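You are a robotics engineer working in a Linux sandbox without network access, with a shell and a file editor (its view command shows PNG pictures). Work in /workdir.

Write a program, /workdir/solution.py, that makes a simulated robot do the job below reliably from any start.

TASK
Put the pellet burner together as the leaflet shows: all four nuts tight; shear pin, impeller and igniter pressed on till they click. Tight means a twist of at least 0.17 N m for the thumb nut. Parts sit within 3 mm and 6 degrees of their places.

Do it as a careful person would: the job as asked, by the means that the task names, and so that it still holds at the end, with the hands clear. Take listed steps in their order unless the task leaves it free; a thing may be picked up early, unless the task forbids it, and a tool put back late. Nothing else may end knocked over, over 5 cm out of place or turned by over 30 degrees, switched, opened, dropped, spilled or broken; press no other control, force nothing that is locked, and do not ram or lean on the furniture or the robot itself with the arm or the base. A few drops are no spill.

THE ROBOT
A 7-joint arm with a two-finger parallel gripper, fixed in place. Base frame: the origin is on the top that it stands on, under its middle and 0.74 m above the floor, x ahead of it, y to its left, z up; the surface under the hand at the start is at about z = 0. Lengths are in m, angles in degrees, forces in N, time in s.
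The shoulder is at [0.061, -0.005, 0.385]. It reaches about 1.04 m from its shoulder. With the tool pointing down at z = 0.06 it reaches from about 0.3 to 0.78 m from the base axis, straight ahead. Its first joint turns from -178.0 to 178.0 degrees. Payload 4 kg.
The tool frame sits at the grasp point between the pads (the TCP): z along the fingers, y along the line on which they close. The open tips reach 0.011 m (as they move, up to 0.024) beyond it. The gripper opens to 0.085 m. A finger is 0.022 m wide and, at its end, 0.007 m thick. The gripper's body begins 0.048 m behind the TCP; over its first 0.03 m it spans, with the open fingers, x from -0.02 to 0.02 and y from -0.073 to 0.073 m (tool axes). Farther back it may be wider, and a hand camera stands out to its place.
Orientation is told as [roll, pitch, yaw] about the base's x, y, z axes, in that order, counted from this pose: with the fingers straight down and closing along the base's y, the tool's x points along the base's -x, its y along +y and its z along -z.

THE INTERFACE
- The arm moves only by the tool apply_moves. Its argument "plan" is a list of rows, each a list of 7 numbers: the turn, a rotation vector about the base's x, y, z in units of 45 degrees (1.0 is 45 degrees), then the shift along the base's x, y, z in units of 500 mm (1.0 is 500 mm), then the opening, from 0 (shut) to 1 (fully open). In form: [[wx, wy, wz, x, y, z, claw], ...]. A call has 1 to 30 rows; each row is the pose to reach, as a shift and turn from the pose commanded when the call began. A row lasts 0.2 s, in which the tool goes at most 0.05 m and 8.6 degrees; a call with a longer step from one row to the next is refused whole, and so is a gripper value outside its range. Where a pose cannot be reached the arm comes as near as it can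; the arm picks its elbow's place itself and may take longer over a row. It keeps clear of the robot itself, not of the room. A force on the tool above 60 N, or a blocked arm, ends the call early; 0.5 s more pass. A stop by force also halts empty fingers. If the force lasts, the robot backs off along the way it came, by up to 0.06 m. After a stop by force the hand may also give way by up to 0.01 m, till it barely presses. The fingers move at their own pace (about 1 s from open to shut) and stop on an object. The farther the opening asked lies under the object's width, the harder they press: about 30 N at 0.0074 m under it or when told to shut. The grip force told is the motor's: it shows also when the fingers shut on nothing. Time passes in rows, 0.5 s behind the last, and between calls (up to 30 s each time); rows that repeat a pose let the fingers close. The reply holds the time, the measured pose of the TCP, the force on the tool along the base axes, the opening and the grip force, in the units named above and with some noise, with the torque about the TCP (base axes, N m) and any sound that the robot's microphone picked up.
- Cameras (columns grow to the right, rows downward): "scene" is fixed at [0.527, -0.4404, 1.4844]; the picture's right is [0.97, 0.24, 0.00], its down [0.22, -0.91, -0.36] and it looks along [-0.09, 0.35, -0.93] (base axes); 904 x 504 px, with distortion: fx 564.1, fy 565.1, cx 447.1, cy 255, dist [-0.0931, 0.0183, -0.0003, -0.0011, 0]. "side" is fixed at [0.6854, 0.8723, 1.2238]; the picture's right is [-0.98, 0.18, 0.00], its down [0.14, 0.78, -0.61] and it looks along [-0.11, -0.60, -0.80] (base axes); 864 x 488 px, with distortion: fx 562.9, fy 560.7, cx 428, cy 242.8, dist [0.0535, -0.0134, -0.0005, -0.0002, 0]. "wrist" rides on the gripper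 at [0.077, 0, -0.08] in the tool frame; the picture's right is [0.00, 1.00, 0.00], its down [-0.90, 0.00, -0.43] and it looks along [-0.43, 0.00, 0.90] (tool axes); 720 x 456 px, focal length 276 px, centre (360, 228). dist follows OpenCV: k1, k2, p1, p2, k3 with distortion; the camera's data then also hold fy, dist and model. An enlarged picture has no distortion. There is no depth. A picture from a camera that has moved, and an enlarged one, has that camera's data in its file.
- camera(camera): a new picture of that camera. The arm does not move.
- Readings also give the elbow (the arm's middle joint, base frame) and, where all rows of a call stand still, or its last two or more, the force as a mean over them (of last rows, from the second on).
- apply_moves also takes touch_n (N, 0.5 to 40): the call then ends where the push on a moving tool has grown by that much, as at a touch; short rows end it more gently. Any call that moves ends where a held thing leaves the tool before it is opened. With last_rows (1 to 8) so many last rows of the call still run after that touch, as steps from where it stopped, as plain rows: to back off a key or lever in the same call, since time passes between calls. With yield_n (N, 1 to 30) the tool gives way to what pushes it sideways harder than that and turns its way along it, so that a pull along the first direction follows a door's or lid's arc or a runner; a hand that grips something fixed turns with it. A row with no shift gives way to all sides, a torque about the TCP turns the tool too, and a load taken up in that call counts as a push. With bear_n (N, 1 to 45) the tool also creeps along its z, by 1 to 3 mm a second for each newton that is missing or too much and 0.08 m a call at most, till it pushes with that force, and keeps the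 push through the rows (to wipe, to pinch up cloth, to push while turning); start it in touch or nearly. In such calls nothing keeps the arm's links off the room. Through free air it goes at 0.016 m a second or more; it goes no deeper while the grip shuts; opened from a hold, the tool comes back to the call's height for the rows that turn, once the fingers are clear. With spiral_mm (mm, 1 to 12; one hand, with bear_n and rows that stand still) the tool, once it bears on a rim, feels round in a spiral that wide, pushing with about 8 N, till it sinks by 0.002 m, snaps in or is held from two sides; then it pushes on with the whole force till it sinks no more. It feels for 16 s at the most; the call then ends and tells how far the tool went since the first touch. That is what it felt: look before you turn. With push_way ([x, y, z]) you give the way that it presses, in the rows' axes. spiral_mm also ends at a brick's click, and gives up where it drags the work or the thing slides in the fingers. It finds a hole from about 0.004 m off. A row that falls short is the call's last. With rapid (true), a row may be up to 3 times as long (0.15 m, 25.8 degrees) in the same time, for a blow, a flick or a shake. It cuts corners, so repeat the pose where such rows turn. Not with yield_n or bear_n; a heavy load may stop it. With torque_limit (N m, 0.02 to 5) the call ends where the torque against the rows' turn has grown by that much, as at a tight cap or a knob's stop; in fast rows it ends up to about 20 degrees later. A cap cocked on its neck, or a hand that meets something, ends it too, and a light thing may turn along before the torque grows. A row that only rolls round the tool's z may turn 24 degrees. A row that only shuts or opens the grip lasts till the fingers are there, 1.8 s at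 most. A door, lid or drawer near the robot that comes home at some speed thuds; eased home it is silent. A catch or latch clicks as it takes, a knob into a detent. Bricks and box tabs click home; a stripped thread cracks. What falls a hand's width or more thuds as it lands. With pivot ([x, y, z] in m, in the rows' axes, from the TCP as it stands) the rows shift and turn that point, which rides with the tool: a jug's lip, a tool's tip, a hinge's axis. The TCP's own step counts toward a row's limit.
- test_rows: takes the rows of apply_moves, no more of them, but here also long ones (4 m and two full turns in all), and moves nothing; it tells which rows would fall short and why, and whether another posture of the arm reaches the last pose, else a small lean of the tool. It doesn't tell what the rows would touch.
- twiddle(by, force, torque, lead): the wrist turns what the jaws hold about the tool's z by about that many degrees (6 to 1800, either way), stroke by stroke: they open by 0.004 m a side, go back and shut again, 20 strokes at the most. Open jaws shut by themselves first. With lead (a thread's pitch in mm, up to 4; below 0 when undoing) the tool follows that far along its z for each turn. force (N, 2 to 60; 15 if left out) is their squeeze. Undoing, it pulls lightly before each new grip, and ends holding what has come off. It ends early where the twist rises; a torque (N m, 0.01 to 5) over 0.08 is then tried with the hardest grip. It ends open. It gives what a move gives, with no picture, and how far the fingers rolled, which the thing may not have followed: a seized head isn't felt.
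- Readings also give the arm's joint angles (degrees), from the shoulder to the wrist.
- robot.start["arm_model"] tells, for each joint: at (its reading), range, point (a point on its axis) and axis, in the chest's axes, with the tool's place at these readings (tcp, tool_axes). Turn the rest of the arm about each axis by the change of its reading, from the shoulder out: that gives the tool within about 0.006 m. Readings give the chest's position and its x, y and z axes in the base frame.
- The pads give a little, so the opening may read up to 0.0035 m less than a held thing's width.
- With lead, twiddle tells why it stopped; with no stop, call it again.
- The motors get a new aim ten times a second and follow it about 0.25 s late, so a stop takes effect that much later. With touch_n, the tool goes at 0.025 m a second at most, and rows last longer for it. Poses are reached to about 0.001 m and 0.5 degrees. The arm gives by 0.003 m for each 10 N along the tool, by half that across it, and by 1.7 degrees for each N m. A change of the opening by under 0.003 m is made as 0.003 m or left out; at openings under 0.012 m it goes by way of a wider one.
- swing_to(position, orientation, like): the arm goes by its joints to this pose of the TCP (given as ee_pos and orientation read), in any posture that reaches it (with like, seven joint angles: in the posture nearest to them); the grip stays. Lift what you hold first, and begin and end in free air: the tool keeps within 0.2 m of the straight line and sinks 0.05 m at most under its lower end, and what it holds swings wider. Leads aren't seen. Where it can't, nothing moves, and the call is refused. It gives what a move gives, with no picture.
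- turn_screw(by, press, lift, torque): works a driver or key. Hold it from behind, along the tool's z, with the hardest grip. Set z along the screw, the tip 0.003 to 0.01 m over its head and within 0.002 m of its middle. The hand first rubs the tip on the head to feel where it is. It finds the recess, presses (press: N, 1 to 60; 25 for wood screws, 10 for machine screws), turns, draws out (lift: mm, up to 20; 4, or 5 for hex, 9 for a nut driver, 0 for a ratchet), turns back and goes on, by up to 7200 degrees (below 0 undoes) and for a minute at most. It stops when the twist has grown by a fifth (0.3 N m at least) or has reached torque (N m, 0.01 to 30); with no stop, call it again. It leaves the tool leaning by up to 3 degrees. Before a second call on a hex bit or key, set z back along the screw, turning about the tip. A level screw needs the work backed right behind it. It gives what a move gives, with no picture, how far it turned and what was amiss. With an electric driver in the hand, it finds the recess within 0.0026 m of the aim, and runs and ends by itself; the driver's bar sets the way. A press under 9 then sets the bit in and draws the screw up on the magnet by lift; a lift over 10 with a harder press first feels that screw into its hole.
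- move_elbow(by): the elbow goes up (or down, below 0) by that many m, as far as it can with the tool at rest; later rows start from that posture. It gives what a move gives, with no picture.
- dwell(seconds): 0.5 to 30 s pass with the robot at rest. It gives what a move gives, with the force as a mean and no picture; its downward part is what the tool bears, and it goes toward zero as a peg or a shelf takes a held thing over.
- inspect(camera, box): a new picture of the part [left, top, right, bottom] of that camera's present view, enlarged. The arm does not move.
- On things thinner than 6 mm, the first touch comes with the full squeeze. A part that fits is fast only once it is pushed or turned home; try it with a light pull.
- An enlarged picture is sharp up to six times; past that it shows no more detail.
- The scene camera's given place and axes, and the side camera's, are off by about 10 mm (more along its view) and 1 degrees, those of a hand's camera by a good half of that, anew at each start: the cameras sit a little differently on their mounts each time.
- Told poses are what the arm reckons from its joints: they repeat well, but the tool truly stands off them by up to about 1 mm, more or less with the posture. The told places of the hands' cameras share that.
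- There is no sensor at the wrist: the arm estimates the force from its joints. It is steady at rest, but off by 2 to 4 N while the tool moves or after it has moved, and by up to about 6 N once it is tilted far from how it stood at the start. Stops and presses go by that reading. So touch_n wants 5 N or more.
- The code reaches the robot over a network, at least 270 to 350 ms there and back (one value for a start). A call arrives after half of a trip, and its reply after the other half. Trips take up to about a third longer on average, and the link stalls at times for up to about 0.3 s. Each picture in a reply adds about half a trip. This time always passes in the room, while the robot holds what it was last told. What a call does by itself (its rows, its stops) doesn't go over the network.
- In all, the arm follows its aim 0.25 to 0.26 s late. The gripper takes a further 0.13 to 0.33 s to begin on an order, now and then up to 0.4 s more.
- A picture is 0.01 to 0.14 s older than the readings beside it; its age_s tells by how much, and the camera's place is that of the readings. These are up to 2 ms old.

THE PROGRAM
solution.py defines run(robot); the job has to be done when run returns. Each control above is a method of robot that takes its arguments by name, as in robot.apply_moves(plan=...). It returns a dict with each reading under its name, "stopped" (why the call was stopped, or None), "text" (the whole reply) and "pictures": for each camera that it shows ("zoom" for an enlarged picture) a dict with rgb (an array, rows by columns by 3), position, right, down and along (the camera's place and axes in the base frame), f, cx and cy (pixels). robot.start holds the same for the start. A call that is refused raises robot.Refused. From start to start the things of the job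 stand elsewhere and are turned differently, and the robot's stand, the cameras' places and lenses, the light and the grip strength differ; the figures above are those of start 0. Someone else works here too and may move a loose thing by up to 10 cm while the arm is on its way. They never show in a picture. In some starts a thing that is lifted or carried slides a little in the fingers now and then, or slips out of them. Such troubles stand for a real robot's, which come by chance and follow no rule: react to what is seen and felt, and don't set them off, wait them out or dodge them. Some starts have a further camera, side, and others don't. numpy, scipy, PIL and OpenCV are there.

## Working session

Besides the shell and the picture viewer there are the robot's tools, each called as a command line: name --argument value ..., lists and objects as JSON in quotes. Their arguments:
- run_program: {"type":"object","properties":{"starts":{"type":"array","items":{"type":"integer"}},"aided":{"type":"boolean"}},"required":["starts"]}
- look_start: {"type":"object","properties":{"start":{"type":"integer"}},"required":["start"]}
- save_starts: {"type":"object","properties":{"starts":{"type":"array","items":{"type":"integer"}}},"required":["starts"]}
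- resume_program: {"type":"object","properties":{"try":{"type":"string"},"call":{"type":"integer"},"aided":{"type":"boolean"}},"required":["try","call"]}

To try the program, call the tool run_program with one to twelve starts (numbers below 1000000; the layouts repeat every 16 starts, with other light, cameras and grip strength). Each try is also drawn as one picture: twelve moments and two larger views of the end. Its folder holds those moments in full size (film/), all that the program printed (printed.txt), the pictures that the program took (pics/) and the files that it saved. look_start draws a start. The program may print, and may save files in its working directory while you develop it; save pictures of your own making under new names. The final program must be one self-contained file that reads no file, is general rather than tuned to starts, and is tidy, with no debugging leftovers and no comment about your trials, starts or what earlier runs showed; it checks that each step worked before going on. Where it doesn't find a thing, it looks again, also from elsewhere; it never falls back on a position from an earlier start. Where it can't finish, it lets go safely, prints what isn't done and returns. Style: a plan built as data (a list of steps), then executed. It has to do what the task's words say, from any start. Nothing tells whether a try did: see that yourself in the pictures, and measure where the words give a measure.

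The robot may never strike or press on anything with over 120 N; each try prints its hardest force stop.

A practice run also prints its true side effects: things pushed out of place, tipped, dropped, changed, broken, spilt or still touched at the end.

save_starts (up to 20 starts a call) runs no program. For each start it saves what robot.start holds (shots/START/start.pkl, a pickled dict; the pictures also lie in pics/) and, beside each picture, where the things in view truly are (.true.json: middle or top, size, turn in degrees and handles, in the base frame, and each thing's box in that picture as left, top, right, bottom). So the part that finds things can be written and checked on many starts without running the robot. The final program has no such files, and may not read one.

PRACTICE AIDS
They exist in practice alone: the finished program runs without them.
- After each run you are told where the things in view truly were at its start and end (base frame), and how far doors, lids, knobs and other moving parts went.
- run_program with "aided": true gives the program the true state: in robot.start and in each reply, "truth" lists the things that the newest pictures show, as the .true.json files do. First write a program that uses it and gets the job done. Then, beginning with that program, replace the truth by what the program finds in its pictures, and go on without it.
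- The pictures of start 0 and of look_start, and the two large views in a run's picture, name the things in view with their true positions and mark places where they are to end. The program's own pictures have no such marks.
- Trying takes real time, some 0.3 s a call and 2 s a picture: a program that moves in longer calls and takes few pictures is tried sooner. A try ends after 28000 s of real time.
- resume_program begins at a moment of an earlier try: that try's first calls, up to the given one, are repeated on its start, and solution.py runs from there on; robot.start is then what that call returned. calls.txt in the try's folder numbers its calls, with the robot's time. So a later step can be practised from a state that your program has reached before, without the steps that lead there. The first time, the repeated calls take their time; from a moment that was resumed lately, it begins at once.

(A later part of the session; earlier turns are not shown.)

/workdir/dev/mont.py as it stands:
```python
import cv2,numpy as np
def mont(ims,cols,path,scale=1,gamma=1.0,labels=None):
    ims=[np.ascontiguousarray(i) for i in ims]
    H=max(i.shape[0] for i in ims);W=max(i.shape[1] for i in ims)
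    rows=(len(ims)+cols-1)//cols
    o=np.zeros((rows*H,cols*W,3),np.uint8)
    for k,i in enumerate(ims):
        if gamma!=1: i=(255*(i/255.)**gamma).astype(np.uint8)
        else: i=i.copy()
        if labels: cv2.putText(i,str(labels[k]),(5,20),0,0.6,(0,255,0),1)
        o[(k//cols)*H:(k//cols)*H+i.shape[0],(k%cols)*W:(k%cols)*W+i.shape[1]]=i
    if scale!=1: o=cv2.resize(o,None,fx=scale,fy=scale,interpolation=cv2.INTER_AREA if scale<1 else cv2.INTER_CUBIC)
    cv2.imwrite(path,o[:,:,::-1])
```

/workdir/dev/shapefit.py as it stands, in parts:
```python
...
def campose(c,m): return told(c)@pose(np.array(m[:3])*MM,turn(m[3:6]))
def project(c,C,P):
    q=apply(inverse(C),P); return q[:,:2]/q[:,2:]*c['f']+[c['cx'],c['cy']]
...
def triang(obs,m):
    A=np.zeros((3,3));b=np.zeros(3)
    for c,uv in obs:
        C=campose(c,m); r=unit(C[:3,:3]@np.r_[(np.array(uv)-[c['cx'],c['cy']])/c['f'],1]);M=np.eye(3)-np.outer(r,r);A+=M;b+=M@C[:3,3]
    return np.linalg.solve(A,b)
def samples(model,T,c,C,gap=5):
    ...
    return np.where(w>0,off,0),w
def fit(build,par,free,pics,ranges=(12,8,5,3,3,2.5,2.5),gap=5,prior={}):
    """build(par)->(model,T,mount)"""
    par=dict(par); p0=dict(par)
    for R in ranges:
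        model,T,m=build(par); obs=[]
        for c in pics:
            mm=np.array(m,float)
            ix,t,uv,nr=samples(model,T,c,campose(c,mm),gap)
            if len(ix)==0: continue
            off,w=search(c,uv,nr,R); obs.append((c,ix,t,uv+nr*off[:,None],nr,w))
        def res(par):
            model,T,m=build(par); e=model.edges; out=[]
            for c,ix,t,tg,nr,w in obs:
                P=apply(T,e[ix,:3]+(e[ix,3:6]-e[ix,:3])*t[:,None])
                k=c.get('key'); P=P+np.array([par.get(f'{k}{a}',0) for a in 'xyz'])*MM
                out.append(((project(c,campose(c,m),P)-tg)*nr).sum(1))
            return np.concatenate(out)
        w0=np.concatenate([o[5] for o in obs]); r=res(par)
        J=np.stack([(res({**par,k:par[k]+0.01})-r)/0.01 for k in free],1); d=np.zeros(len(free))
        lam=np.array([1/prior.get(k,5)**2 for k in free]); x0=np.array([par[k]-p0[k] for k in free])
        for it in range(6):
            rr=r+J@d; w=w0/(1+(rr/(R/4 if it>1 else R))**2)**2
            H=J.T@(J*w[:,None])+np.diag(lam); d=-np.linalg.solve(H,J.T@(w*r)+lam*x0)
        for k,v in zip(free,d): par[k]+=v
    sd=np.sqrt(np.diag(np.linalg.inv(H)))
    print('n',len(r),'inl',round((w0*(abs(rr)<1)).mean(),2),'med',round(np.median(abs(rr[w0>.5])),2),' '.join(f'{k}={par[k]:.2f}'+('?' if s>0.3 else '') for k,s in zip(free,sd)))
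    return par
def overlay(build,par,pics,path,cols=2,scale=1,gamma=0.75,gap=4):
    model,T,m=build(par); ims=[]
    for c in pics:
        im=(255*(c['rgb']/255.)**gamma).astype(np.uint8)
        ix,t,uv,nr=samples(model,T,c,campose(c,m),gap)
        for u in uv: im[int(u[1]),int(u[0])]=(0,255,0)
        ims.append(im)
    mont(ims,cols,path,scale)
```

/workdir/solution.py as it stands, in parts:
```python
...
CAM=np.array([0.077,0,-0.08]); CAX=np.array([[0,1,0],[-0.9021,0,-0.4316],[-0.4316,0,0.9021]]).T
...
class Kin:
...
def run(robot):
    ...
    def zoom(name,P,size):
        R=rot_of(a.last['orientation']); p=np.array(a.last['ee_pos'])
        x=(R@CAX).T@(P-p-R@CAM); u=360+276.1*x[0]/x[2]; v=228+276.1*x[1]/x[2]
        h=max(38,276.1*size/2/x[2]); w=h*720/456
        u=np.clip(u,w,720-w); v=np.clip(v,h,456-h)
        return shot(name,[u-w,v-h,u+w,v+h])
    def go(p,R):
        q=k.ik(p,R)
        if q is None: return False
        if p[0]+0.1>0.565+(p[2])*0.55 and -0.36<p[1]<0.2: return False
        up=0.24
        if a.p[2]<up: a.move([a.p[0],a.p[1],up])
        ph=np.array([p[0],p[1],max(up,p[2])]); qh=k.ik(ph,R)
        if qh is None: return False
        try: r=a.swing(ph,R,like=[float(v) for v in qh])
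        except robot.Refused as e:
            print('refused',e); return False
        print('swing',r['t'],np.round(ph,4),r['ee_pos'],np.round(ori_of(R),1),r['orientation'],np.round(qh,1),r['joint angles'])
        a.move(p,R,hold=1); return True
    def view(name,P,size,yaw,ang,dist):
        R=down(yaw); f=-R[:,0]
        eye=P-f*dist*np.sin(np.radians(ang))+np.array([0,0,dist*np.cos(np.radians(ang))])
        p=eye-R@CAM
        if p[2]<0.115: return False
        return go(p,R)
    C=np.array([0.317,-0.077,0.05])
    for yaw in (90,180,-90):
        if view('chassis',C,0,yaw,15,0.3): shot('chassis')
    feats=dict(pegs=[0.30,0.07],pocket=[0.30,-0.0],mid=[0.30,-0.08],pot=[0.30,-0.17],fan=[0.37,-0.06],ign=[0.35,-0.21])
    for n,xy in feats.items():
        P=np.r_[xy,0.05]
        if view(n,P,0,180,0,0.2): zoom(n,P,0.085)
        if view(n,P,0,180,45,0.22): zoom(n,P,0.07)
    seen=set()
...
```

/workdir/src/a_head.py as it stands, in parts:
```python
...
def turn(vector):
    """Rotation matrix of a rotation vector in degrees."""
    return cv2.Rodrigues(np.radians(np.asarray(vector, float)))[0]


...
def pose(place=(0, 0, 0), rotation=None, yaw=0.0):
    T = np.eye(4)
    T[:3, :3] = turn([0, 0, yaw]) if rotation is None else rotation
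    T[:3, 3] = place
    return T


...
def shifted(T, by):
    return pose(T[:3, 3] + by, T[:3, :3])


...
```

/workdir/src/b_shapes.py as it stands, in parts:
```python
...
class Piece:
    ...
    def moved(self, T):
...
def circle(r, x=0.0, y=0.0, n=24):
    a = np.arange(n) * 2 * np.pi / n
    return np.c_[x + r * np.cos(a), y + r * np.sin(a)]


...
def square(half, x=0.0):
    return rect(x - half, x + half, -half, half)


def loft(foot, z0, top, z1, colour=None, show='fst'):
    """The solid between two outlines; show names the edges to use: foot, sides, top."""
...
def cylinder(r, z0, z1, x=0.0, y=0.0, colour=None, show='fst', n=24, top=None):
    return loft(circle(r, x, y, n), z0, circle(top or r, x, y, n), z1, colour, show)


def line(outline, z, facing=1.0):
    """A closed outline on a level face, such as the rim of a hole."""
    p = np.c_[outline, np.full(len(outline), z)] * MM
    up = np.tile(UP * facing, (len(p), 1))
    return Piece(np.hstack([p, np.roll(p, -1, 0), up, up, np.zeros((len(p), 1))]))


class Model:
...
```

```bash
cd /workdir/dev; cat > ch1.py <<'E'
from shapefit import *
L=pickle.load(open('../runs/004_start1/log.pkl','rb'))
def stud(r,h,x,y,tip=0.65):
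    return [cylinder(r,0,h-r*0.6,x,y,show='s'),cylinder(r,h-r*0.6,h,x,y,top=r*tip,show='t')]
def chassis(p):
    g=lambda k:p[k]
    P=[box(-p['hl'],p['hl'],-p['hw'],p['hw'],-58,0,show='t'),line(circle(p['fr'],p['fx'],p['fy'],16),0),line(circle(p['pr'],p['px'],p['ay'],16),0),line(circle(p['ir'],p['ix'],p['iy'],16),0)]
    for s in (-1,1):
        P+=stud(p['gr'],p['gh'],p['gx'],p['ay']+s*p['gd'])+stud(p['sr'],p['sh'],p['px'],p['ay']+s*p['sd'])+stud(p['sr'],p['fh'],p['fx']+s*p['fd'],p['fy']+s*p['fd'])
    return P
def build(p): return Model(chassis(p)),pose(np.array([p['x'],p['y'],p['z']])*MM,yaw=p['yaw']),[p['m%d'%i] for i in range(6)]
par=dict(x=298,y=-80,z=60,yaw=-90,hl=189,hw=103,fr=16,fx=-21,fy=65,pr=28,px=120,ay=-19,ir=5,ix=167,iy=30,gr=4,gh=15,gx=-156,gd=38,sr=2.5,sh=20,sd=66,fh=47,fd=25,**{'m%d'%i:0 for i in range(6)})
if __name__=='__main__':
    par=fit(build,par,'x y z yaw hl hw m0 m1 m2 m3 m4 m5 fr fx fy pr px ay ix iy'.split(),L[:3],ranges=(10,8,6,4,3,2),gap=3)
    par=fit(build,par,list(par),L[:3],ranges=(3,2,2),gap=3)
    overlay(build,par,[L[i] for i in (0,1,2,3,6,8)],'/tmp/a.png',gamma=1)
    pickle.dump(par,open('ch1.pkl','wb'))
E
python3 ch1.py
```

```text
n 1781 inl 0.9 med 0.18 x=298.01 y=-79.39? z=58.42? yaw=-91.34? hl=192.01 hw=104.26 m0=0.14? m1=1.98? m2=-0.68? m3=0.43 m4=-0.61? m5=1.40? fr=20.86 fx=-21.60 fy=64.33 pr=34.14 px=118.95 ay=-18.79 ix=168.11? iy=28.84?
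n 1786 inl 0.92 med 0.18 x=297.96 y=-78.97? z=58.39? yaw=-92.50? hl=191.90? hw=104.18? fr=20.83 fx=-21.49? fy=64.20? pr=34.11? px=118.89? ay=-18.83 ir=5.05 ix=168.01? iy=28.83? gr=4.05 gh=15.96? gx=-155.23? gd=38.39? sr=2.24 sh=19.44? sd=65.42? fh=49.86? fd=25.51? m0=1.92? m1=1.92? m2=-0.45? m3=0.42 m4=-1.14? m5=2.44?
```

View /tmp/a.png

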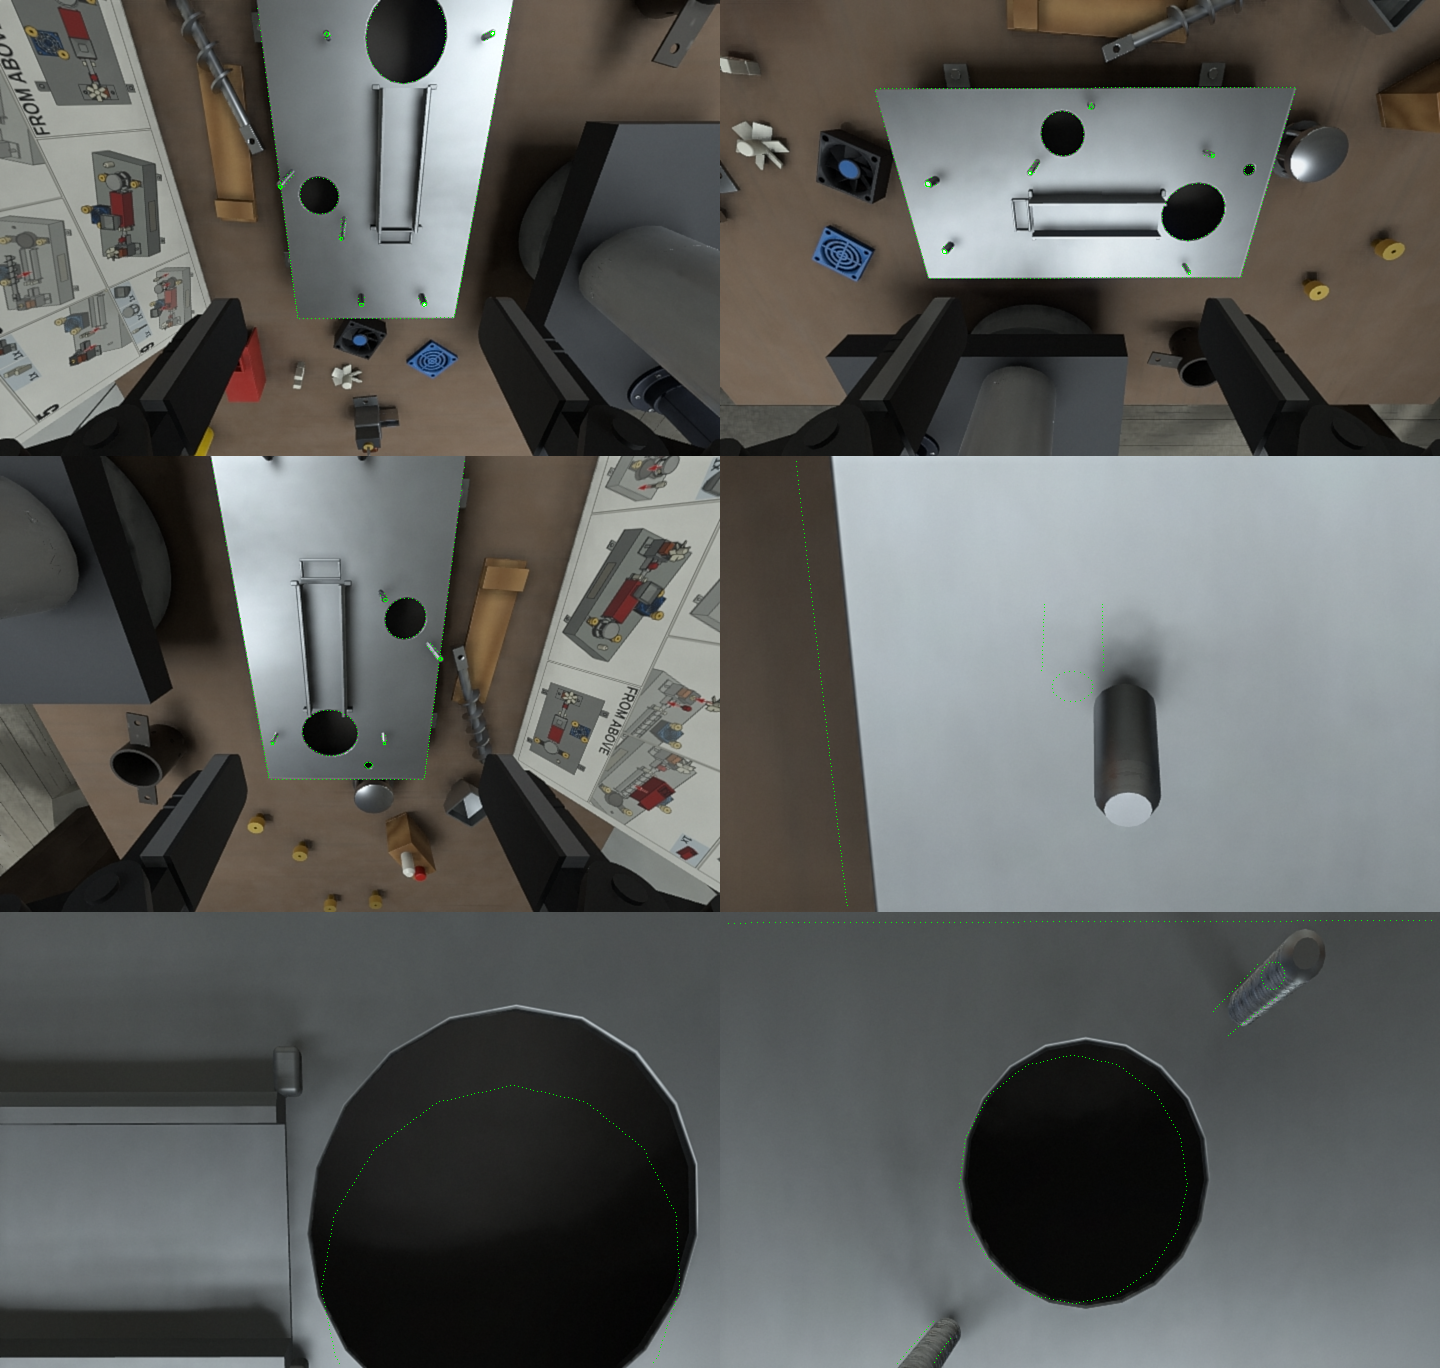

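```bash
cd /workdir/dev; cat > ch2.py <<'E'
from ch1 import *
from scipy.optimize import least_squares
obs={'c1':[(0,(299,318)),(1,(156,89))],'c2':[(0,(454,318)),(1,(209,278))],'c3':[(1,(576,88)),(2,(424,322))],'c4':[(1,(520,277)),(2,(269,322))],
'fan':[(0,(319,195)),(1,(342.5,133)),(2,(405.5,162)),(8,(365,262)),(9,(368,400))],'pot':[(1,(473,211)),(2,(329.5,276)),(6,(503,303))],'ign':[(1,(529,169)),(2,(368,309)),(10,(532,353))],
'peg1':[(0,(361,301)),(1,(209,183)),(3,(408,353))],'peg2':[(0,(424,303)),(1,(225,250))],'st1':[(0,(491,34)),(1,(468,271)),(2,(273,283))],'st2':[(0,(324,35)),(1,(491,154)),(2,(384,285)),(10,(250,245)),(7,(572,191))],
'f1':[(0,(280,185)),(1,(372,105)),(2,(440,203)),(8,(588,42)),(5,(432,62))],'f2':[(0,(342,237)),(1,(310,173)),(2,(385,143))]}
def res(m):
    r=[]
    for k,o in obs.items():
        oo=[(L[i],uv) for i,uv in o]; P=triang(oo,m)
        r+=[(project(c,campose(c,m),P[None])[0]-uv)*276/c['f']*(1 if c['f']<300 else 3) for c,uv in oo]
    return np.r_[np.concatenate(r),m[:3]/6,m[3:]/0.6]
s=least_squares(res,np.zeros(6),loss='soft_l1'); print(s.x,np.abs(s.fun).mean())
for k,o in obs.items(): print(k,triang([(L[i],uv) for i,uv in o],s.x)*1000)
E
python3 ch2.py
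```

```text
[-1.807  4.042  3.912  0.004  0.097  0.037] 0.8252756069238641
c1 [394.547  96.983  77.176]
c2 [203.569  96.537  78.866]
c3 [ 395.905 -254.868   78.948]
c4 [ 203.199 -257.78    76.153]
fan [359.752 -59.38   73.225]
pot [ 282.639 -191.811   71.564]
ign [ 326.661 -237.264   74.621]
peg1 [316.924  64.886  87.516]
peg2 [245.256  65.687  87.47 ]
st1 [ 219.903 -190.993   87.222]
st2 [ 343.83  -190.743   89.809]
f1 [383.868 -83.857 119.014]
f2 [334.874 -35.521 118.837]
```

```bash
cd /workdir/dev; cat > ch3.py <<'E'
from ch1 import *
par.update(x=299.5,y=-79.5,z=75,hl=177,hw=96,fr=19.5,fx=-20.2,fy=60,pr=31,px=111.5,ay=-17.7,ix=157.7,iy=27,gx=-144.5,gd=35.8,sd=62,sh=15,fh=45,gh=14,m0=-1.8,m1=4,m2=3.9)
Z=L[3:12]
pr={'m0':5,'m1':5,'m2':5}
par=fit(build,par,'hl hw fr pr'.split(),L[:3],ranges=(5,3,2),gap=3)
par=fit(build,par,list(par),L[:12],ranges=(30,20,14,10,8,5,4,3,3),gap=4)
overlay(build,par,[L[i] for i in (1,3,6,7,8,10)],'/tmp/a.png',gamma=1)
pickle.dump(par,open('ch1.pkl','wb'))
E
sed -i 's/,16)/,20)/g' ch1.py; python3 ch3.py
```

```text
n 1772 inl 0.73 med 0.51 hl=179.08 hw=97.20 fr=19.26 pr=31.74
n 3363 inl 0.84 med 0.29 x=299.34 y=-79.53 z=79.44? yaw=-90.04 hl=180.06 hw=97.79 fr=20.30 fx=-20.00 fy=60.76 pr=32.75 px=112.47 ay=-17.03 ir=5.91 ix=158.39 iy=27.88 gr=3.99 gh=16.11 gx=-145.33 gd=35.74 sr=2.47 sh=14.49 sd=59.77 fh=45.61 fd=24.50 m0=-1.07 m1=6.15? m2=-2.16? m3=0.12 m4=-0.09 m5=0.07
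```

View /tmp/a.png

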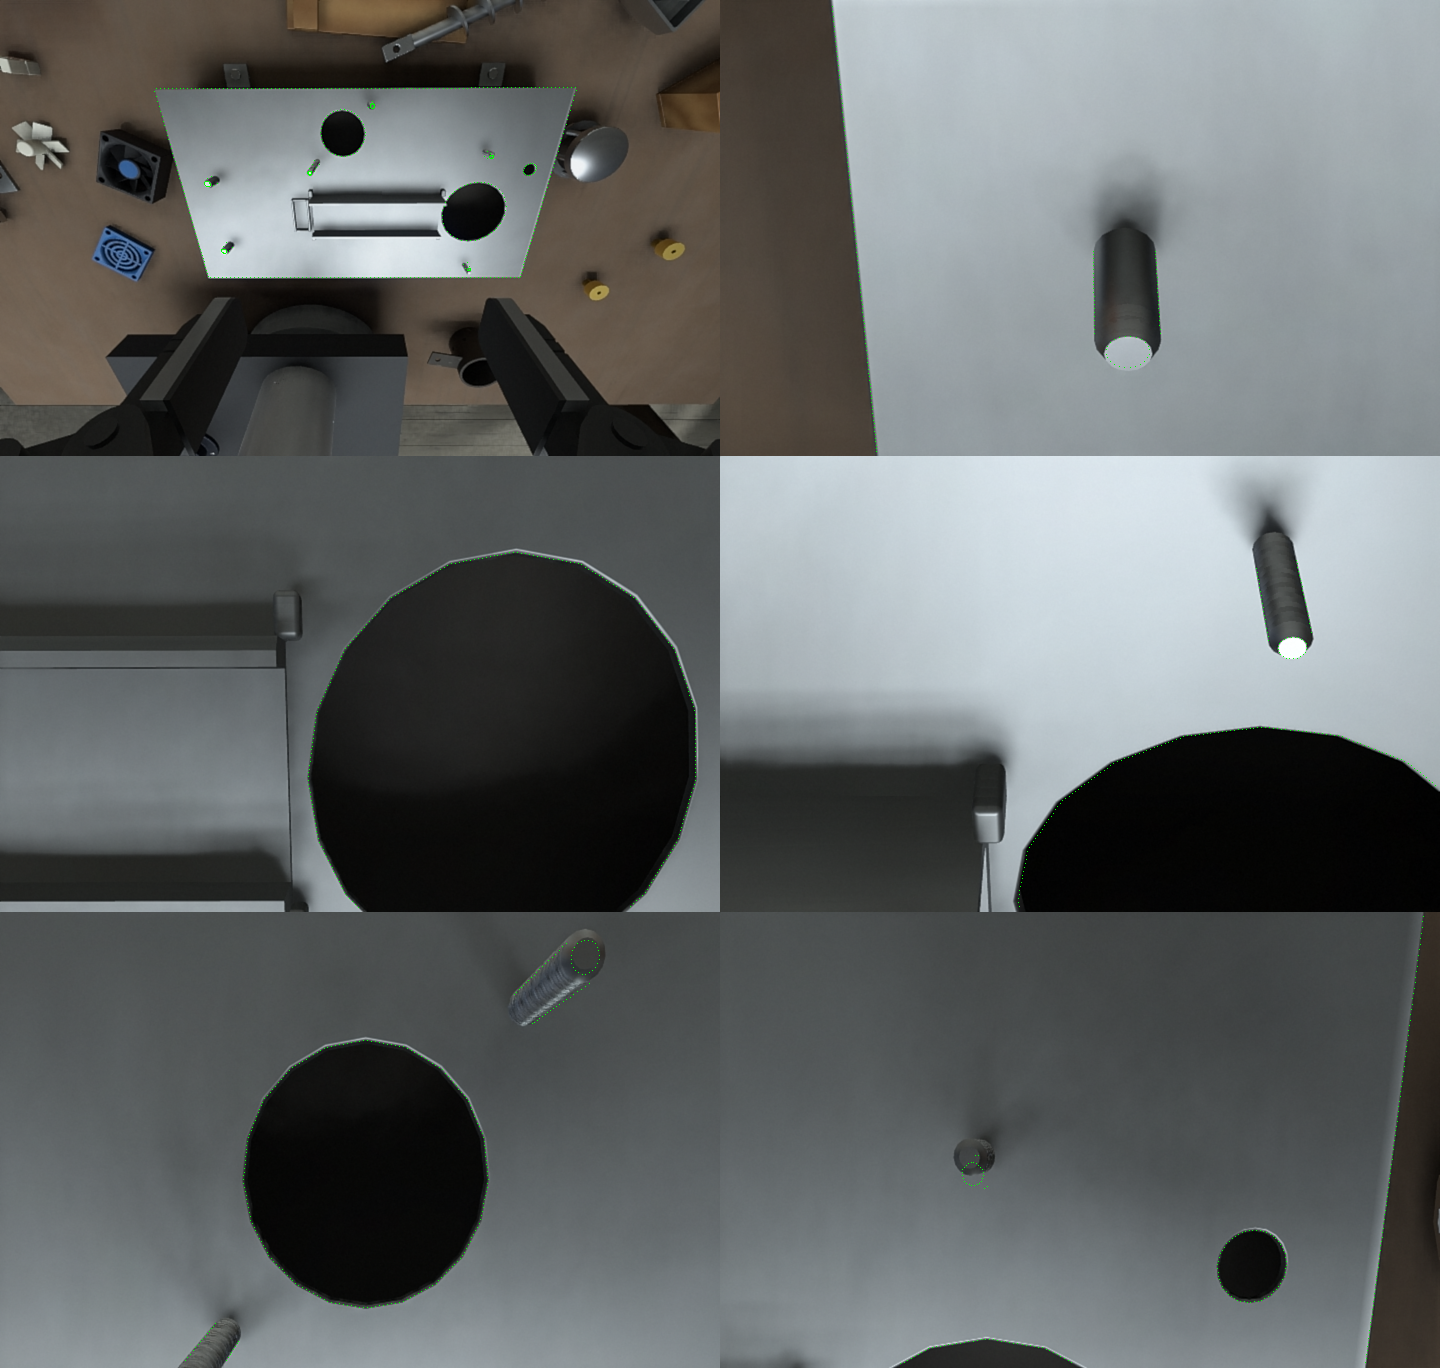

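```bash
cd /workdir/dev; cat > parts1.py <<'E'
from shapefit import *
import ch1
L=ch1.L
def corners(d): return [(a*d,b*d) for a in (-1,1) for b in (-1,1)]
def fan(p): return [box(-p['h'],p['h'],-p['h'],p['h'],0,p['H']),line(circle(p['R'],n=32),p['H']),line(circle(p['b']),p['bz'])]+[line(circle(p['hr'],x,y,16),p['H']) for x,y in corners(p['d'])]
def guard(p): return [box(-p['h'],p['h'],-p['h'],p['h'],0,p['H']),line(circle(p['R'],n=32),p['H'])]+[line(circle(p['hr'],x,y,16),p['H']) for x,y in corners(p['d'])]+[line(circle(p[k]),p['H']) for k in 'r1 r2 r3 r4'.split()]
def bearing(p): return [box(-p['a'],p['a'],-p['b'],p['b'],0,p['h']),box(-p['a'],p['a'],-p['b'],-p['c'],p['h'],p['H'],show='st'),box(-p['a'],p['a'],p['c'],p['b'],p['h'],p['H'],show='st')]
def nut(p): return [cylinder(p['r'],0,p['h'],show='fs'),cylinder(p['R'],p['h'],p['H'],n=12),line(circle(p['hr'],n=12),p['H'])]
def cover(p): return [box(-p['a'],p['a'],-p['b'],p['b'],p['H']-p['t'],p['H'],show='t'),box(-p['a'],p['a'],-p['b'],-p['b']+p['t'],0,p['H']-.01,show='fs'),box(-p['a'],p['a'],p['b']-p['t'],p['b'],0,p['H']-.01,show='fs'),
   loft(square(p['c'],p['cx']),p['H'],square(p['c'],p['cx']),p['ch']),line(square(p['ci'],p['cx']),p['ch'])]
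def funnel(p): return [box(-p['n'],p['n'],-p['n'],p['n'],0,p['z1'],show='fs'),loft(square(p['n2']),p['z1'],square(p['a']),p['z2']),box(-p['a'],p['a'],-p['a'],p['a'],p['z2'],p['H'],show='st'),line(square(p['i']),p['H'])]
def spreader(p): return [cylinder(p['r0'],0,p['z1']),cylinder(p['r1'],p['z1'],p['z2']),cylinder(p['R'],p['z3'],p['H'],n=32)]
def impeller(p):
    P=[cylinder(p['r'],0,p['H'],show='st')]
    for k in range(6): P.append(box(p['x0'],p['x1'],-p['w'],p['w'],-p['t'],p['t']).moved(pose(yaw=60*k)@pose([0,0,p['bz']*MM],turn([p['ang'],0,0]))))
    return P
def motor(p):
    P=[box(p['fx0'],p['fx1'],-p['fy'],p['fy'],0,p['ft']),box(p['gx0'],p['gx1'],-p['gy'],p['gy'],p['ft'],p['gz']),
       box(p['sx0'],p['sx1'],p['sy0'],p['sy1'],p['gz'],p['sz']),box(p['cx0'],p['cx1'],p['cy0'],p['sy0'],p['cz0'],p['cz1']),
       cylinder(p['br'],p['sz'],p['bz'],p['bx'],p['by']),cylinder(p['ar'],p['bz'],p['H'],p['bx'],p['by'],show='s'),
       box(p['gx1'],p['kx'],-p['ky'],p['ky'],p['kz0'],p['kz1']),box(p['gx1'],p['kx'],-p['ky'],-p['ki'],p['kz1'],p['kz2'],show='st'),box(p['gx1'],p['kx'],p['ki'],p['ky'],p['kz1'],p['kz2'],show='st'),
       line(circle(p['kr'],p['khx'],0,12),p['kz1'])]
    return P+[line(circle(p['hr'],p['hx'],s*p['hy'],12),p['ft']) for s in (-1,1)]
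INIT=dict(
 fan=(fan,[16,17,18,19],(318,178,154),dict(h=30,H=25,R=26.5,b=9,bz=25,hr=3.3,d=24.5)),
 guard=(guard,[20,21],(199,242,-38),dict(h=30,H=8,R=26.5,hr=3.3,d=24.5,r1=21.5,r2=19,r3=14.5,r4=12)),
 bearing=(bearing,[26,27,28,29],(418,265,170),dict(a=6,b=15,c=6.5,h=12,H=28)),
 nut=(nut,[41,42,43,44],(148,-398,-54),dict(r=6,h=11,R=12.5,H=23,hr=2.7)),
 cover=(cover,[33,34,35,36],(504,235,89),dict(a=62,b=24.5,H=40,t=3,c=16,cx=-38,ch=47,ci=13)),
 funnel=(funnel,[37,38,39,40],(472,-331,145),dict(n=11,z1=12,n2=13,a=26,z2=32,H=46,i=23.5)),
 spreader=(spreader,[12,13,14,15],(334,-316,-80),dict(r0=26,z1=8,r1=31,z2=11,R=27,z3=36,H=46)),
 impeller=(impeller,[49,50,51,52],(340,282,-151),dict(r=8,H=22,x0=7,x1=25,w=7,t=0.8,bz=5,ang=30)),
 motor=(motor,[22,23,24,25],(286+18*0.99,384+18*0.139,-172),dict(fx0=-21,fx1=21,fy=46,ft=3,gx0=-21,gx1=21,gy=23,gz=36,sx0=-18,sx1=18,sy0=-9,sy1=19,sz=58,cx0=-13,cx1=13,cy0=-24,cz0=38,cz1=55,br=7.5,bz=62,bx=0,by=5,ar=2.3,H=74,kx=57,ky=9,ki=6.5,kz0=4,kz1=12,kz2=24,kr=3,khx=44,hr=4.7,hx=0,hy=35.7)))
def builder(f): return lambda p:(Model(f(p)),pose(np.array([p['x'],p['y'],p['z']])*MM,yaw=p['yaw']),[p['m%d'%i] for i in range(6)])
def start(n,m):
    f,ix,(x,y,yaw),p=INIT[n]
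    return builder(f),[L[i] for i in ix],dict(p,x=x,y=y,z=0,yaw=yaw,**{'m%d'%i:m[i] for i in range(6)}),list(p)
if __name__=='__main__':
    m=[-1.07,4,3,0.12,-0.09,0.07]
    b,pics,p,sh=start('fan',m)
    p=fit(b,p,'x y z yaw m0 m1 m2'.split(),pics,ranges=(40,30,20,12,8,5,3,3))
    p=fit(b,p,'x y z yaw m0 m1 m2'.split()+sh,pics,ranges=(8,5,3,3))
    overlay(b,p,pics,'/tmp/a.png',scale=0.9)
E
python3 parts1.py
```

```text
n 2910 inl 0.14 med 1.04 x=316.58 y=178.01 z=-0.12? yaw=152.49 m0=-1.21 m1=5.02? m2=4.45?
n 2935 inl 0.14 med 1.07 x=316.52 y=178.10 z=0.24? yaw=152.44 m0=-1.21 m1=4.81? m2=4.36? h=30.25 H=24.68 R=26.30 b=8.99 bz=24.81 hr=3.46 d=24.36
```

View /tmp/a.png

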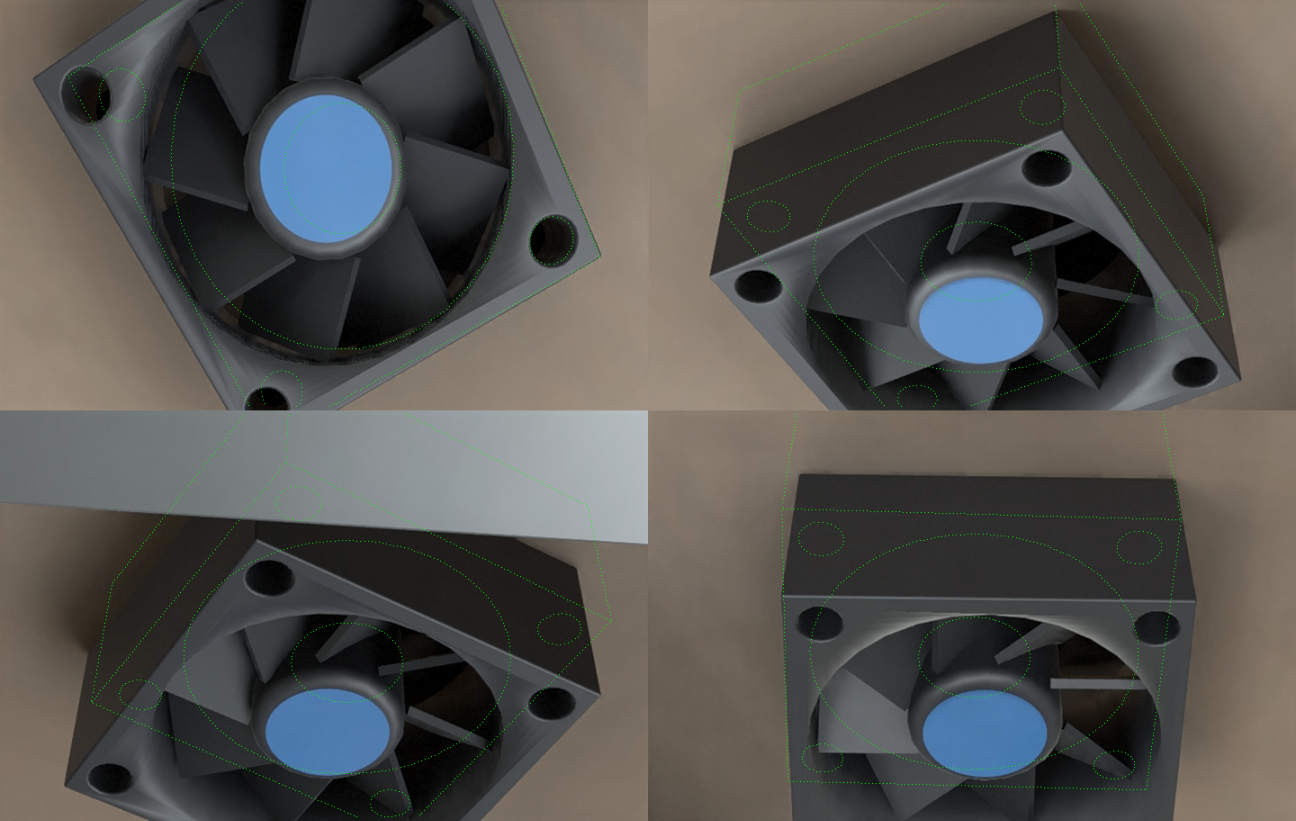

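```bash
cd /workdir/dev; python3 - <<'E'
from parts1 import *
m=np.array([-1.07,6.15,-2.16,0.12,-0.09,0.07])
o=[(L[16],(362,187)),(L[17],(370,356)),(L[18],(364,357)),(L[19],(374,359))]
P=triang(o,m);print(P*1000,[project(c,campose(c,m),P[None])-uv for c,uv in o])
dz=P[2]*1000-25
m[1]+=dz*-0.430;m[2]+=dz*0.9028
print(m,triang(o,m)*1000)
b,pics,p,sh=start('fan',m)
p=fit(b,p,'x y z yaw'.split(),pics,ranges=(20,12,8,5,3,3))
p=fit(b,p,'x y z yaw m0 m1 m2'.split()+sh,pics,ranges=(8,5,3,3))
E
```

```text
[319.203 178.569  42.678] [array([[-0.237,  3.21 ]]), array([[ 2.126, -2.107]]), array([[1.677, 0.057]]), array([[-0.675,  2.174]])]
[-1.07  -1.451 13.799  0.12  -0.09   0.07 ] [319.197 178.564  24.981]
n 2686 inl 0.42 med 0.92 x=318.88 y=178.62 z=1.66 yaw=153.46
n 2411 inl 0.55 med 0.54 x=318.88 y=178.53 z=6.98? yaw=153.63 m0=-0.91 m1=0.97? m2=9.07? h=29.91 H=25.06 R=26.78 b=9.00? bz=25.00? hr=3.50 d=24.53
```

```bash
cd /workdir/dev; python3 - <<'E'
s=open('shapefit.py').read()
s=s.replace("for c in pics:\n            mm=np.array(m,float)\n            ix,t,uv,nr=samples(model,T,c,campose(c,mm),gap)","for c in pics:\n            mm=np.array(m,float)\n            ix,t,uv,nr=samples(model,keyed(T,c,par),c,campose(c,mm),gap)")
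s=s.replace("ix,t,uv,nr=samples(model,T,c,campose(c,m),gap)\n        for u","ix,t,uv,nr=samples(model,keyed(T,c,par),c,campose(c,m),gap)\n        for u")
s=s.replace("def fit(","def keyed(T,c,par): return shifted(T,np.array([par.get(f\"{c.get('key')}{a}\",0) for a in 'xyz'])*MM)\ndef fit(")
s=s.replace("    par=dict(par); p0=dict(par)\n","""    par=dict(par); p0=dict(par); free=list(free); prior=dict(prior); show=list(free)
    if loose:
        for c in pics:
            for a in 'xyz': k=c['key']+a; par.setdefault(k,0.); p0[k]=0; free.append(k); prior[k]=loose
""").replace("prior={}):","prior={},loose=0.05):").replace("for k,s in zip(free,sd)))","for k,s in zip(show,sd)))")
open('shapefit.py','w').write(s)
s=open('ch1.py').read()
s=s.replace("def stud","for i,c in enumerate(L): c['key']=f'k{i}'\ndef stud")
open('ch1.py','w').write(s)
E
cat > parts2.py <<'E'
from parts1 import *
m=[-1.07,-1.45,13.8,0.12,-0.09,0.07]
out={}
for n in INIT:
    b,pics,p,sh=start(n,m); print(n)
    p['x']+=1;p['y']+=.5
    p=fit(b,p,'x y z yaw'.split(),pics,ranges=(25,20,12,8))
    p=fit(b,p,'x y z yaw'.split()+sh,pics,ranges=(20,14,10,8,5,4,3,3),prior={'z':0.1})
    out[n]=p
    overlay(b,p,pics[:4],f'/tmp/{n}.png',scale=1)
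pickle.dump(out,open('parts.pkl','wb'))
E
python3 parts2.py
```

```text
fan
n 2692 inl 0.46 med 1.0 x=318.96 y=178.68 z=1.52 yaw=153.59
n 2414 inl 0.75 med 0.4 x=319.06 y=178.64 z=1.70 yaw=153.62 h=30.01 H=24.77 R=26.85 b=9.00? bz=25.00? hr=3.48 d=24.61
guard
n 2325 inl 0.3 med 1.57 x=199.80 y=242.77 z=0.31 yaw=-37.78
n 2321 inl 0.78 med 0.26 x=199.95 y=242.85 z=1.34 yaw=-37.62 h=30.17 H=6.94 R=26.00 hr=3.50 d=24.72 r1=21.41 r2=18.77 r3=14.38 r4=11.74
bearing
n 1334 inl 0.45 med 1.12 x=419.45 y=266.41 z=1.78 yaw=169.82
n 1316 inl 0.65 med 0.39 x=419.49 y=266.32 z=2.18 yaw=169.64 a=5.83 b=14.96 c=6.93 h=12.08 H=27.44
nut
n 862 inl 0.53 med 0.9 x=149.26 y=-398.81 z=2.01 yaw=-54.19
n 882 inl 0.91 med 0.32 x=149.23 y=-398.80 z=1.87 yaw=-54.25 r=6.63 h=11.80 R=12.58 H=23.00 hr=2.84
cover
n 2410 inl 0.48 med 0.91 x=505.82 y=236.19 z=1.18 yaw=88.75
n 2408 inl 0.73 med 0.43 x=505.83 y=235.96 z=1.77 yaw=88.69 a=62.10 b=24.38 H=39.08 t=2.91 c=15.87 cx=-34.20 ch=46.76 ci=13.22
funnel
n 2306 inl 0.28 med 1.32 x=473.84 y=-330.79 z=1.26 yaw=145.01
n 2282 inl 0.55 med 0.17 x=474.01 y=-330.79 z=1.34 yaw=145.00 n=10.89 z1=5.66? n2=6.82? a=26.14 z2=31.35 H=46.02 i=24.01
spreader
n 1975 inl 0.16 med 2.25 x=335.52 y=-315.34 z=-1.50 yaw=-78.47
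n 2445 inl 0.39 med 0.42 x=335.60 y=-316.37 z=-1.63 yaw=-79.57 r0=23.64 z1=11.22 r1=31.18 z2=11.22 R=27.55 z3=34.56 H=44.94
impeller
n 2353 inl 0.52 med 0.9 x=341.19 y=283.67 z=1.69 yaw=-150.74
n 2774 inl 0.66 med 0.35 x=341.20 y=283.66 z=1.69 yaw=-150.86 r=7.99 H=21.18 x0=6.93 x1=26.24 w=7.11 t=0.01 bz=4.86 ang=22.62
motor
n 4060 inl 0.24 med 2.01 x=305.01 y=387.32 z=1.85 yaw=-172.59
n 4010 inl 0.63 med 0.44 x=304.45? y=387.82 z=1.76 yaw=-172.32 fx0=-21.31? fx1=22.17? fy=46.02 ft=4.08 gx0=-21.75? gx1=20.84? gy=24.66 gz=37.79 sx0=-18.92? sx1=20.16? sy0=-7.95 sy1=22.03 sz=57.99 cx0=-13.03? cx1=12.36? cy0=-23.71 cz0=39.95 cz1=54.71 br=8.01 bz=62.35 bx=0.33? by=5.90 ar=2.49 H=74.00? kx=56.44? ky=8.62 ki=6.67 kz0=4.01 kz1=11.28 kz2=23.21 kr=3.50 khx=43.51? hr=4.97 hx=0.67? hy=36.14
```

View /tmp/motor.png

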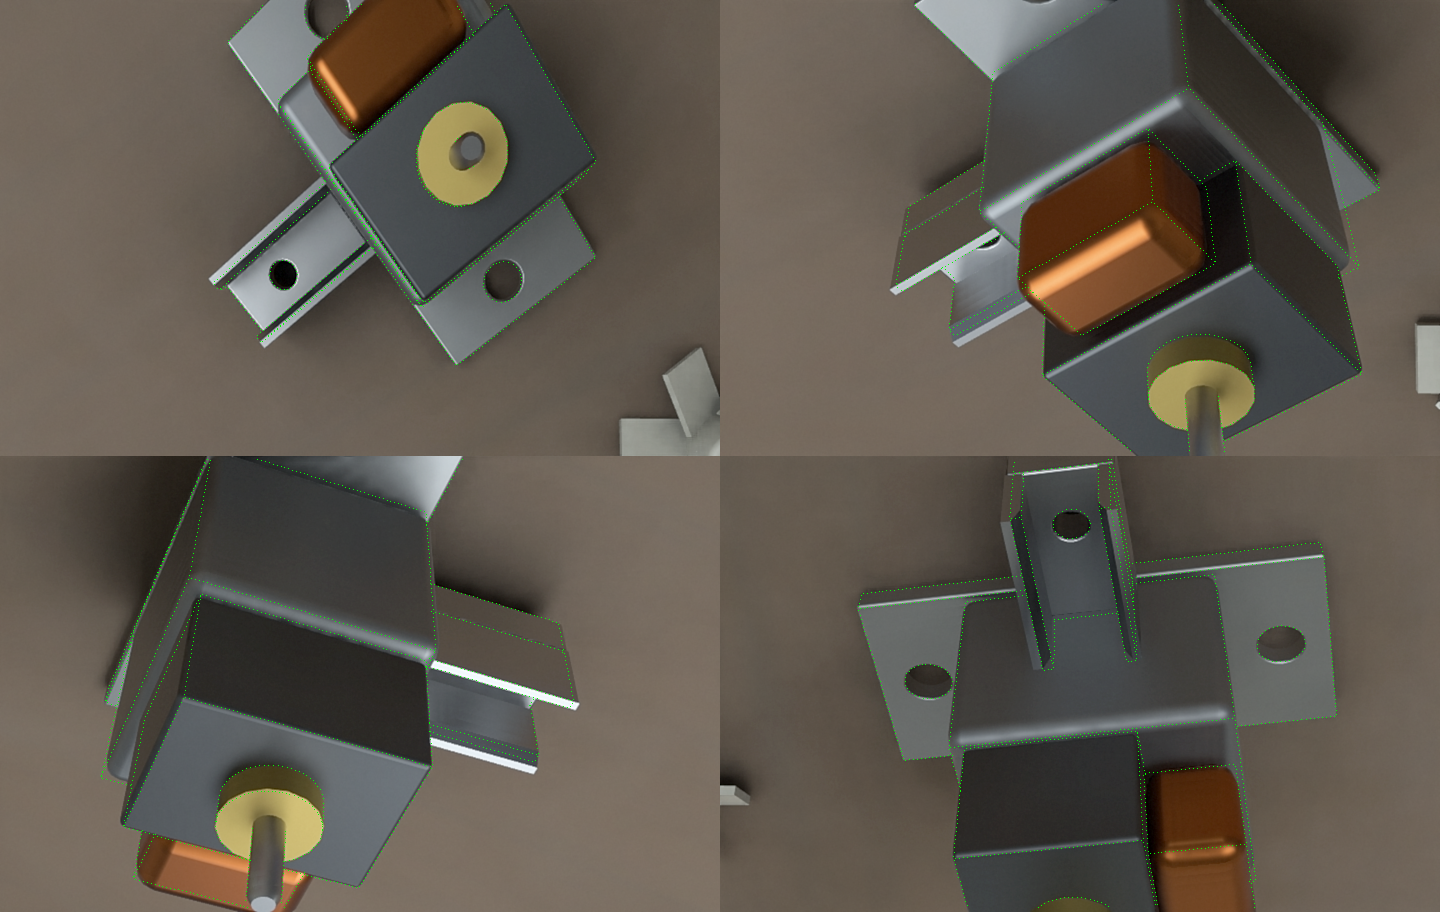

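```bash
cd /workdir; python3 - <<'E'
s=open('solution.py').read()
i=s.index("    C=np.array([0.317")
s=s[:i]+'''    C=lambda x,y,z: np.array([0.2993+y/1000,-0.0795-x/1000,0.06+z/1000])
    def some(n,P,size,yaws,ang,dist):
        for y in yaws:
            if view(n,P,size,y,ang,dist): zoom(n,P,size); return
        print('none',n)
    for P in (C(-50,-17,5),C(75,-17,5)):
        some('trough',P,0.075,[180],0,0.2)
        some('trough',P,0.06,[180],45,0.22)
        some('trough',P,0.06,[90,120],50,0.23)
        some('trough',P,0.06,[-90,-120],50,0.23)
    some('trough',C(15,-17,5),0.11,[180],10,0.2)
    some('studs',C(112,20,5),0.12,[130],45,0.25)
    some('studs',C(112,-50,5),0.12,[130],45,0.25)
    some('fstuds',C(-20,60,25),0.08,[130],45,0.25)
    some('pegs',C(-145,-17,8),0.08,[-130],45,0.25)
    P=np.array([0.036,-0.246,0.03])
    some('pot',P,0.16,[90],15,0.25)
    some('pot',P,0.10,[90],58,0.33)
    some('pot',P,0.10,[150],58,0.33)
    some('pot',P,0.10,[50],45,0.28)
    P=np.array([0.457,-0.184,0.019])
    for d in (-0.05,0.05):
        Q=P+d*np.array([0.375,-0.927,0])
        some('auger',Q,0.08,[20,10,0,-10,30,40],0,0.2)
        some('auger',Q,0.08,[20,30,40,50],25,0.22)
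    some('auger',P,0.1,[110],55,0.33)
    some('funnel',np.array([0.472,-0.331,0.02]),0.05,[110],61,0.38)
    some('funnel',np.array([0.472,-0.331,0.02]),0.05,[140],61,0.38)
    some('spreader',np.array([0.334,-0.316,0.02]),0.05,[80],61,0.38)
    some('spreader',np.array([0.334,-0.316,0.02]),0.05,[45],61,0.38)
    P=np.array([0.396,-0.43,0.055])
    some('stand',P,0.1,[30],0,0.2)
    some('stand',P,0.09,[33,50],55,0.28)
    some('stand',P,0.09,[160,140],55,0.28)
    pickle.dump(log,open('log.pkl','wb'))
'''
s=s.replace("print('swing'","0 and print('swing'").replace("x=(R@CAX).T@(P-p-R@CAM)","x=(R@CAX).T@(P-p-R@CAM)-np.array([-1,-2.2,15.3])/1000")
open('solution.py','w').write(s)
E
```

```text
(no output)
```

run_program --starts '[1]' --aided true

```text
start 1: the program ran to its end; ended at 184 s after 95 calls; force stops 0; side effects: none; picture: runs/005_start1/film.png
truly, at the start (base frame, m): fire pot middle [0.036, -0.246, 0.03], turned 167.0 degrees; flame spreader middle [0.334, -0.316, 0.023], turned -80.0 degrees; combustion fan middle [0.318, 0.178, 0.013], turned 154.0 degrees; fan guard middle [0.199, 0.242, 0.004], turned -38.0 degrees; auger motor middle [0.286, 0.384, 0.037], turned -172.0 degrees; nylon bearing middle [0.418, 0.265, 0.014], turned 170.0 degrees; auger middle [0.457, -0.184, 0.019], turned -68.0 degrees; auger cover middle [0.504, 0.235, 0.024], turned 89.0 degrees; pellet funnel middle [0.472, -0.331, 0.023], turned 145.0 degrees; thumb nut middle [0.148, -0.398, 0.012], turned -54.0 degrees; thumb nut middle [0.212, -0.468, 0.012], turned 137.0 degrees; thumb nut middle [0.257, -0.626, 0.012], turned -51.0 degrees; thumb nut middle [0.345, -0.613, 0.012], turned 51.0 degrees; igniter rod middle [0.385, -0.414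, 0.046], turned -57.0 degrees; cooling impeller middle [0.34, 0.282, 0.011], turned -151.0 degrees; shear pin middle [0.407, -0.447, 0.054], turned -57.0 degrees
truly, at the end (base frame, m): fire pot middle [0.036, -0.246, 0.03], turned 167.0 degrees; flame spreader middle [0.334, -0.316, 0.023], turned -80.0 degrees; combustion fan middle [0.318, 0.178, 0.013], turned 154.0 degrees; fan guard middle [0.199, 0.242, 0.004], turned -38.0 degrees; auger motor middle [0.286, 0.384, 0.037], turned -172.0 degrees; nylon bearing middle [0.418, 0.265, 0.014], turned 170.0 degrees; auger middle [0.457, -0.184, 0.019], turned -68.0 degrees; auger cover middle [0.504, 0.235, 0.024], turned 89.0 degrees; pellet funnel middle [0.472, -0.331, 0.023], turned 145.0 degrees; thumb nut middle [0.148, -0.398, 0.012], turned -54.0 degrees; thumb nut middle [0.212, -0.468, 0.012], turned 137.0 degrees; thumb nut middle [0.257, -0.626, 0.012], turned -51.0 degrees; thumb nut middle [0.345, -0.613, 0.012], turned 51.0 degrees; igniter rod middle [0.385, -0.414, 0.046], turned -57.0 degrees; cooling impeller middle [0.34, 0.282, 0.011], turned -151.0 degrees; shear pin middle [0.407, -0.447, 0.054], turned -57.0 degrees
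none trough
none trough
none trough
none funnel
none funnel
```

```bash
cd /workdir/dev; python3 - <<'E'
import pickle;from mont import *
L=pickle.load(open('../runs/005_start1/log.pkl','rb'))
print([(i,c['name']) for i,c in enumerate(L)])
def m(ix,p,cols=3,sc=0.85): mont([L[i]['rgb'] for i in ix if i<len(L)],cols,p,labels=ix,gamma=0.75,scale=sc)
m(range(9),'/tmp/a.png')
m(range(9,21),'/tmp/b.png',sc=0.75)
m(range(21,30),'/tmp/c.png',sc=0.75)
E
```

```text
[(0, 'trough'), (1, 'trough'), (2, 'trough'), (3, 'trough'), (4, 'trough'), (5, 'trough'), (6, 'studs'), (7, 'studs'), (8, 'fstuds'), (9, 'pegs'), (10, 'pot'), (11, 'pot'), (12, 'pot'), (13, 'pot'), (14, 'auger'), (15, 'auger'), (16, 'auger'), (17, 'auger'), (18, 'auger'), (19, 'spreader'), (20, 'spreader'), (21, 'stand'), (22, 'stand'), (23, 'stand')]
```

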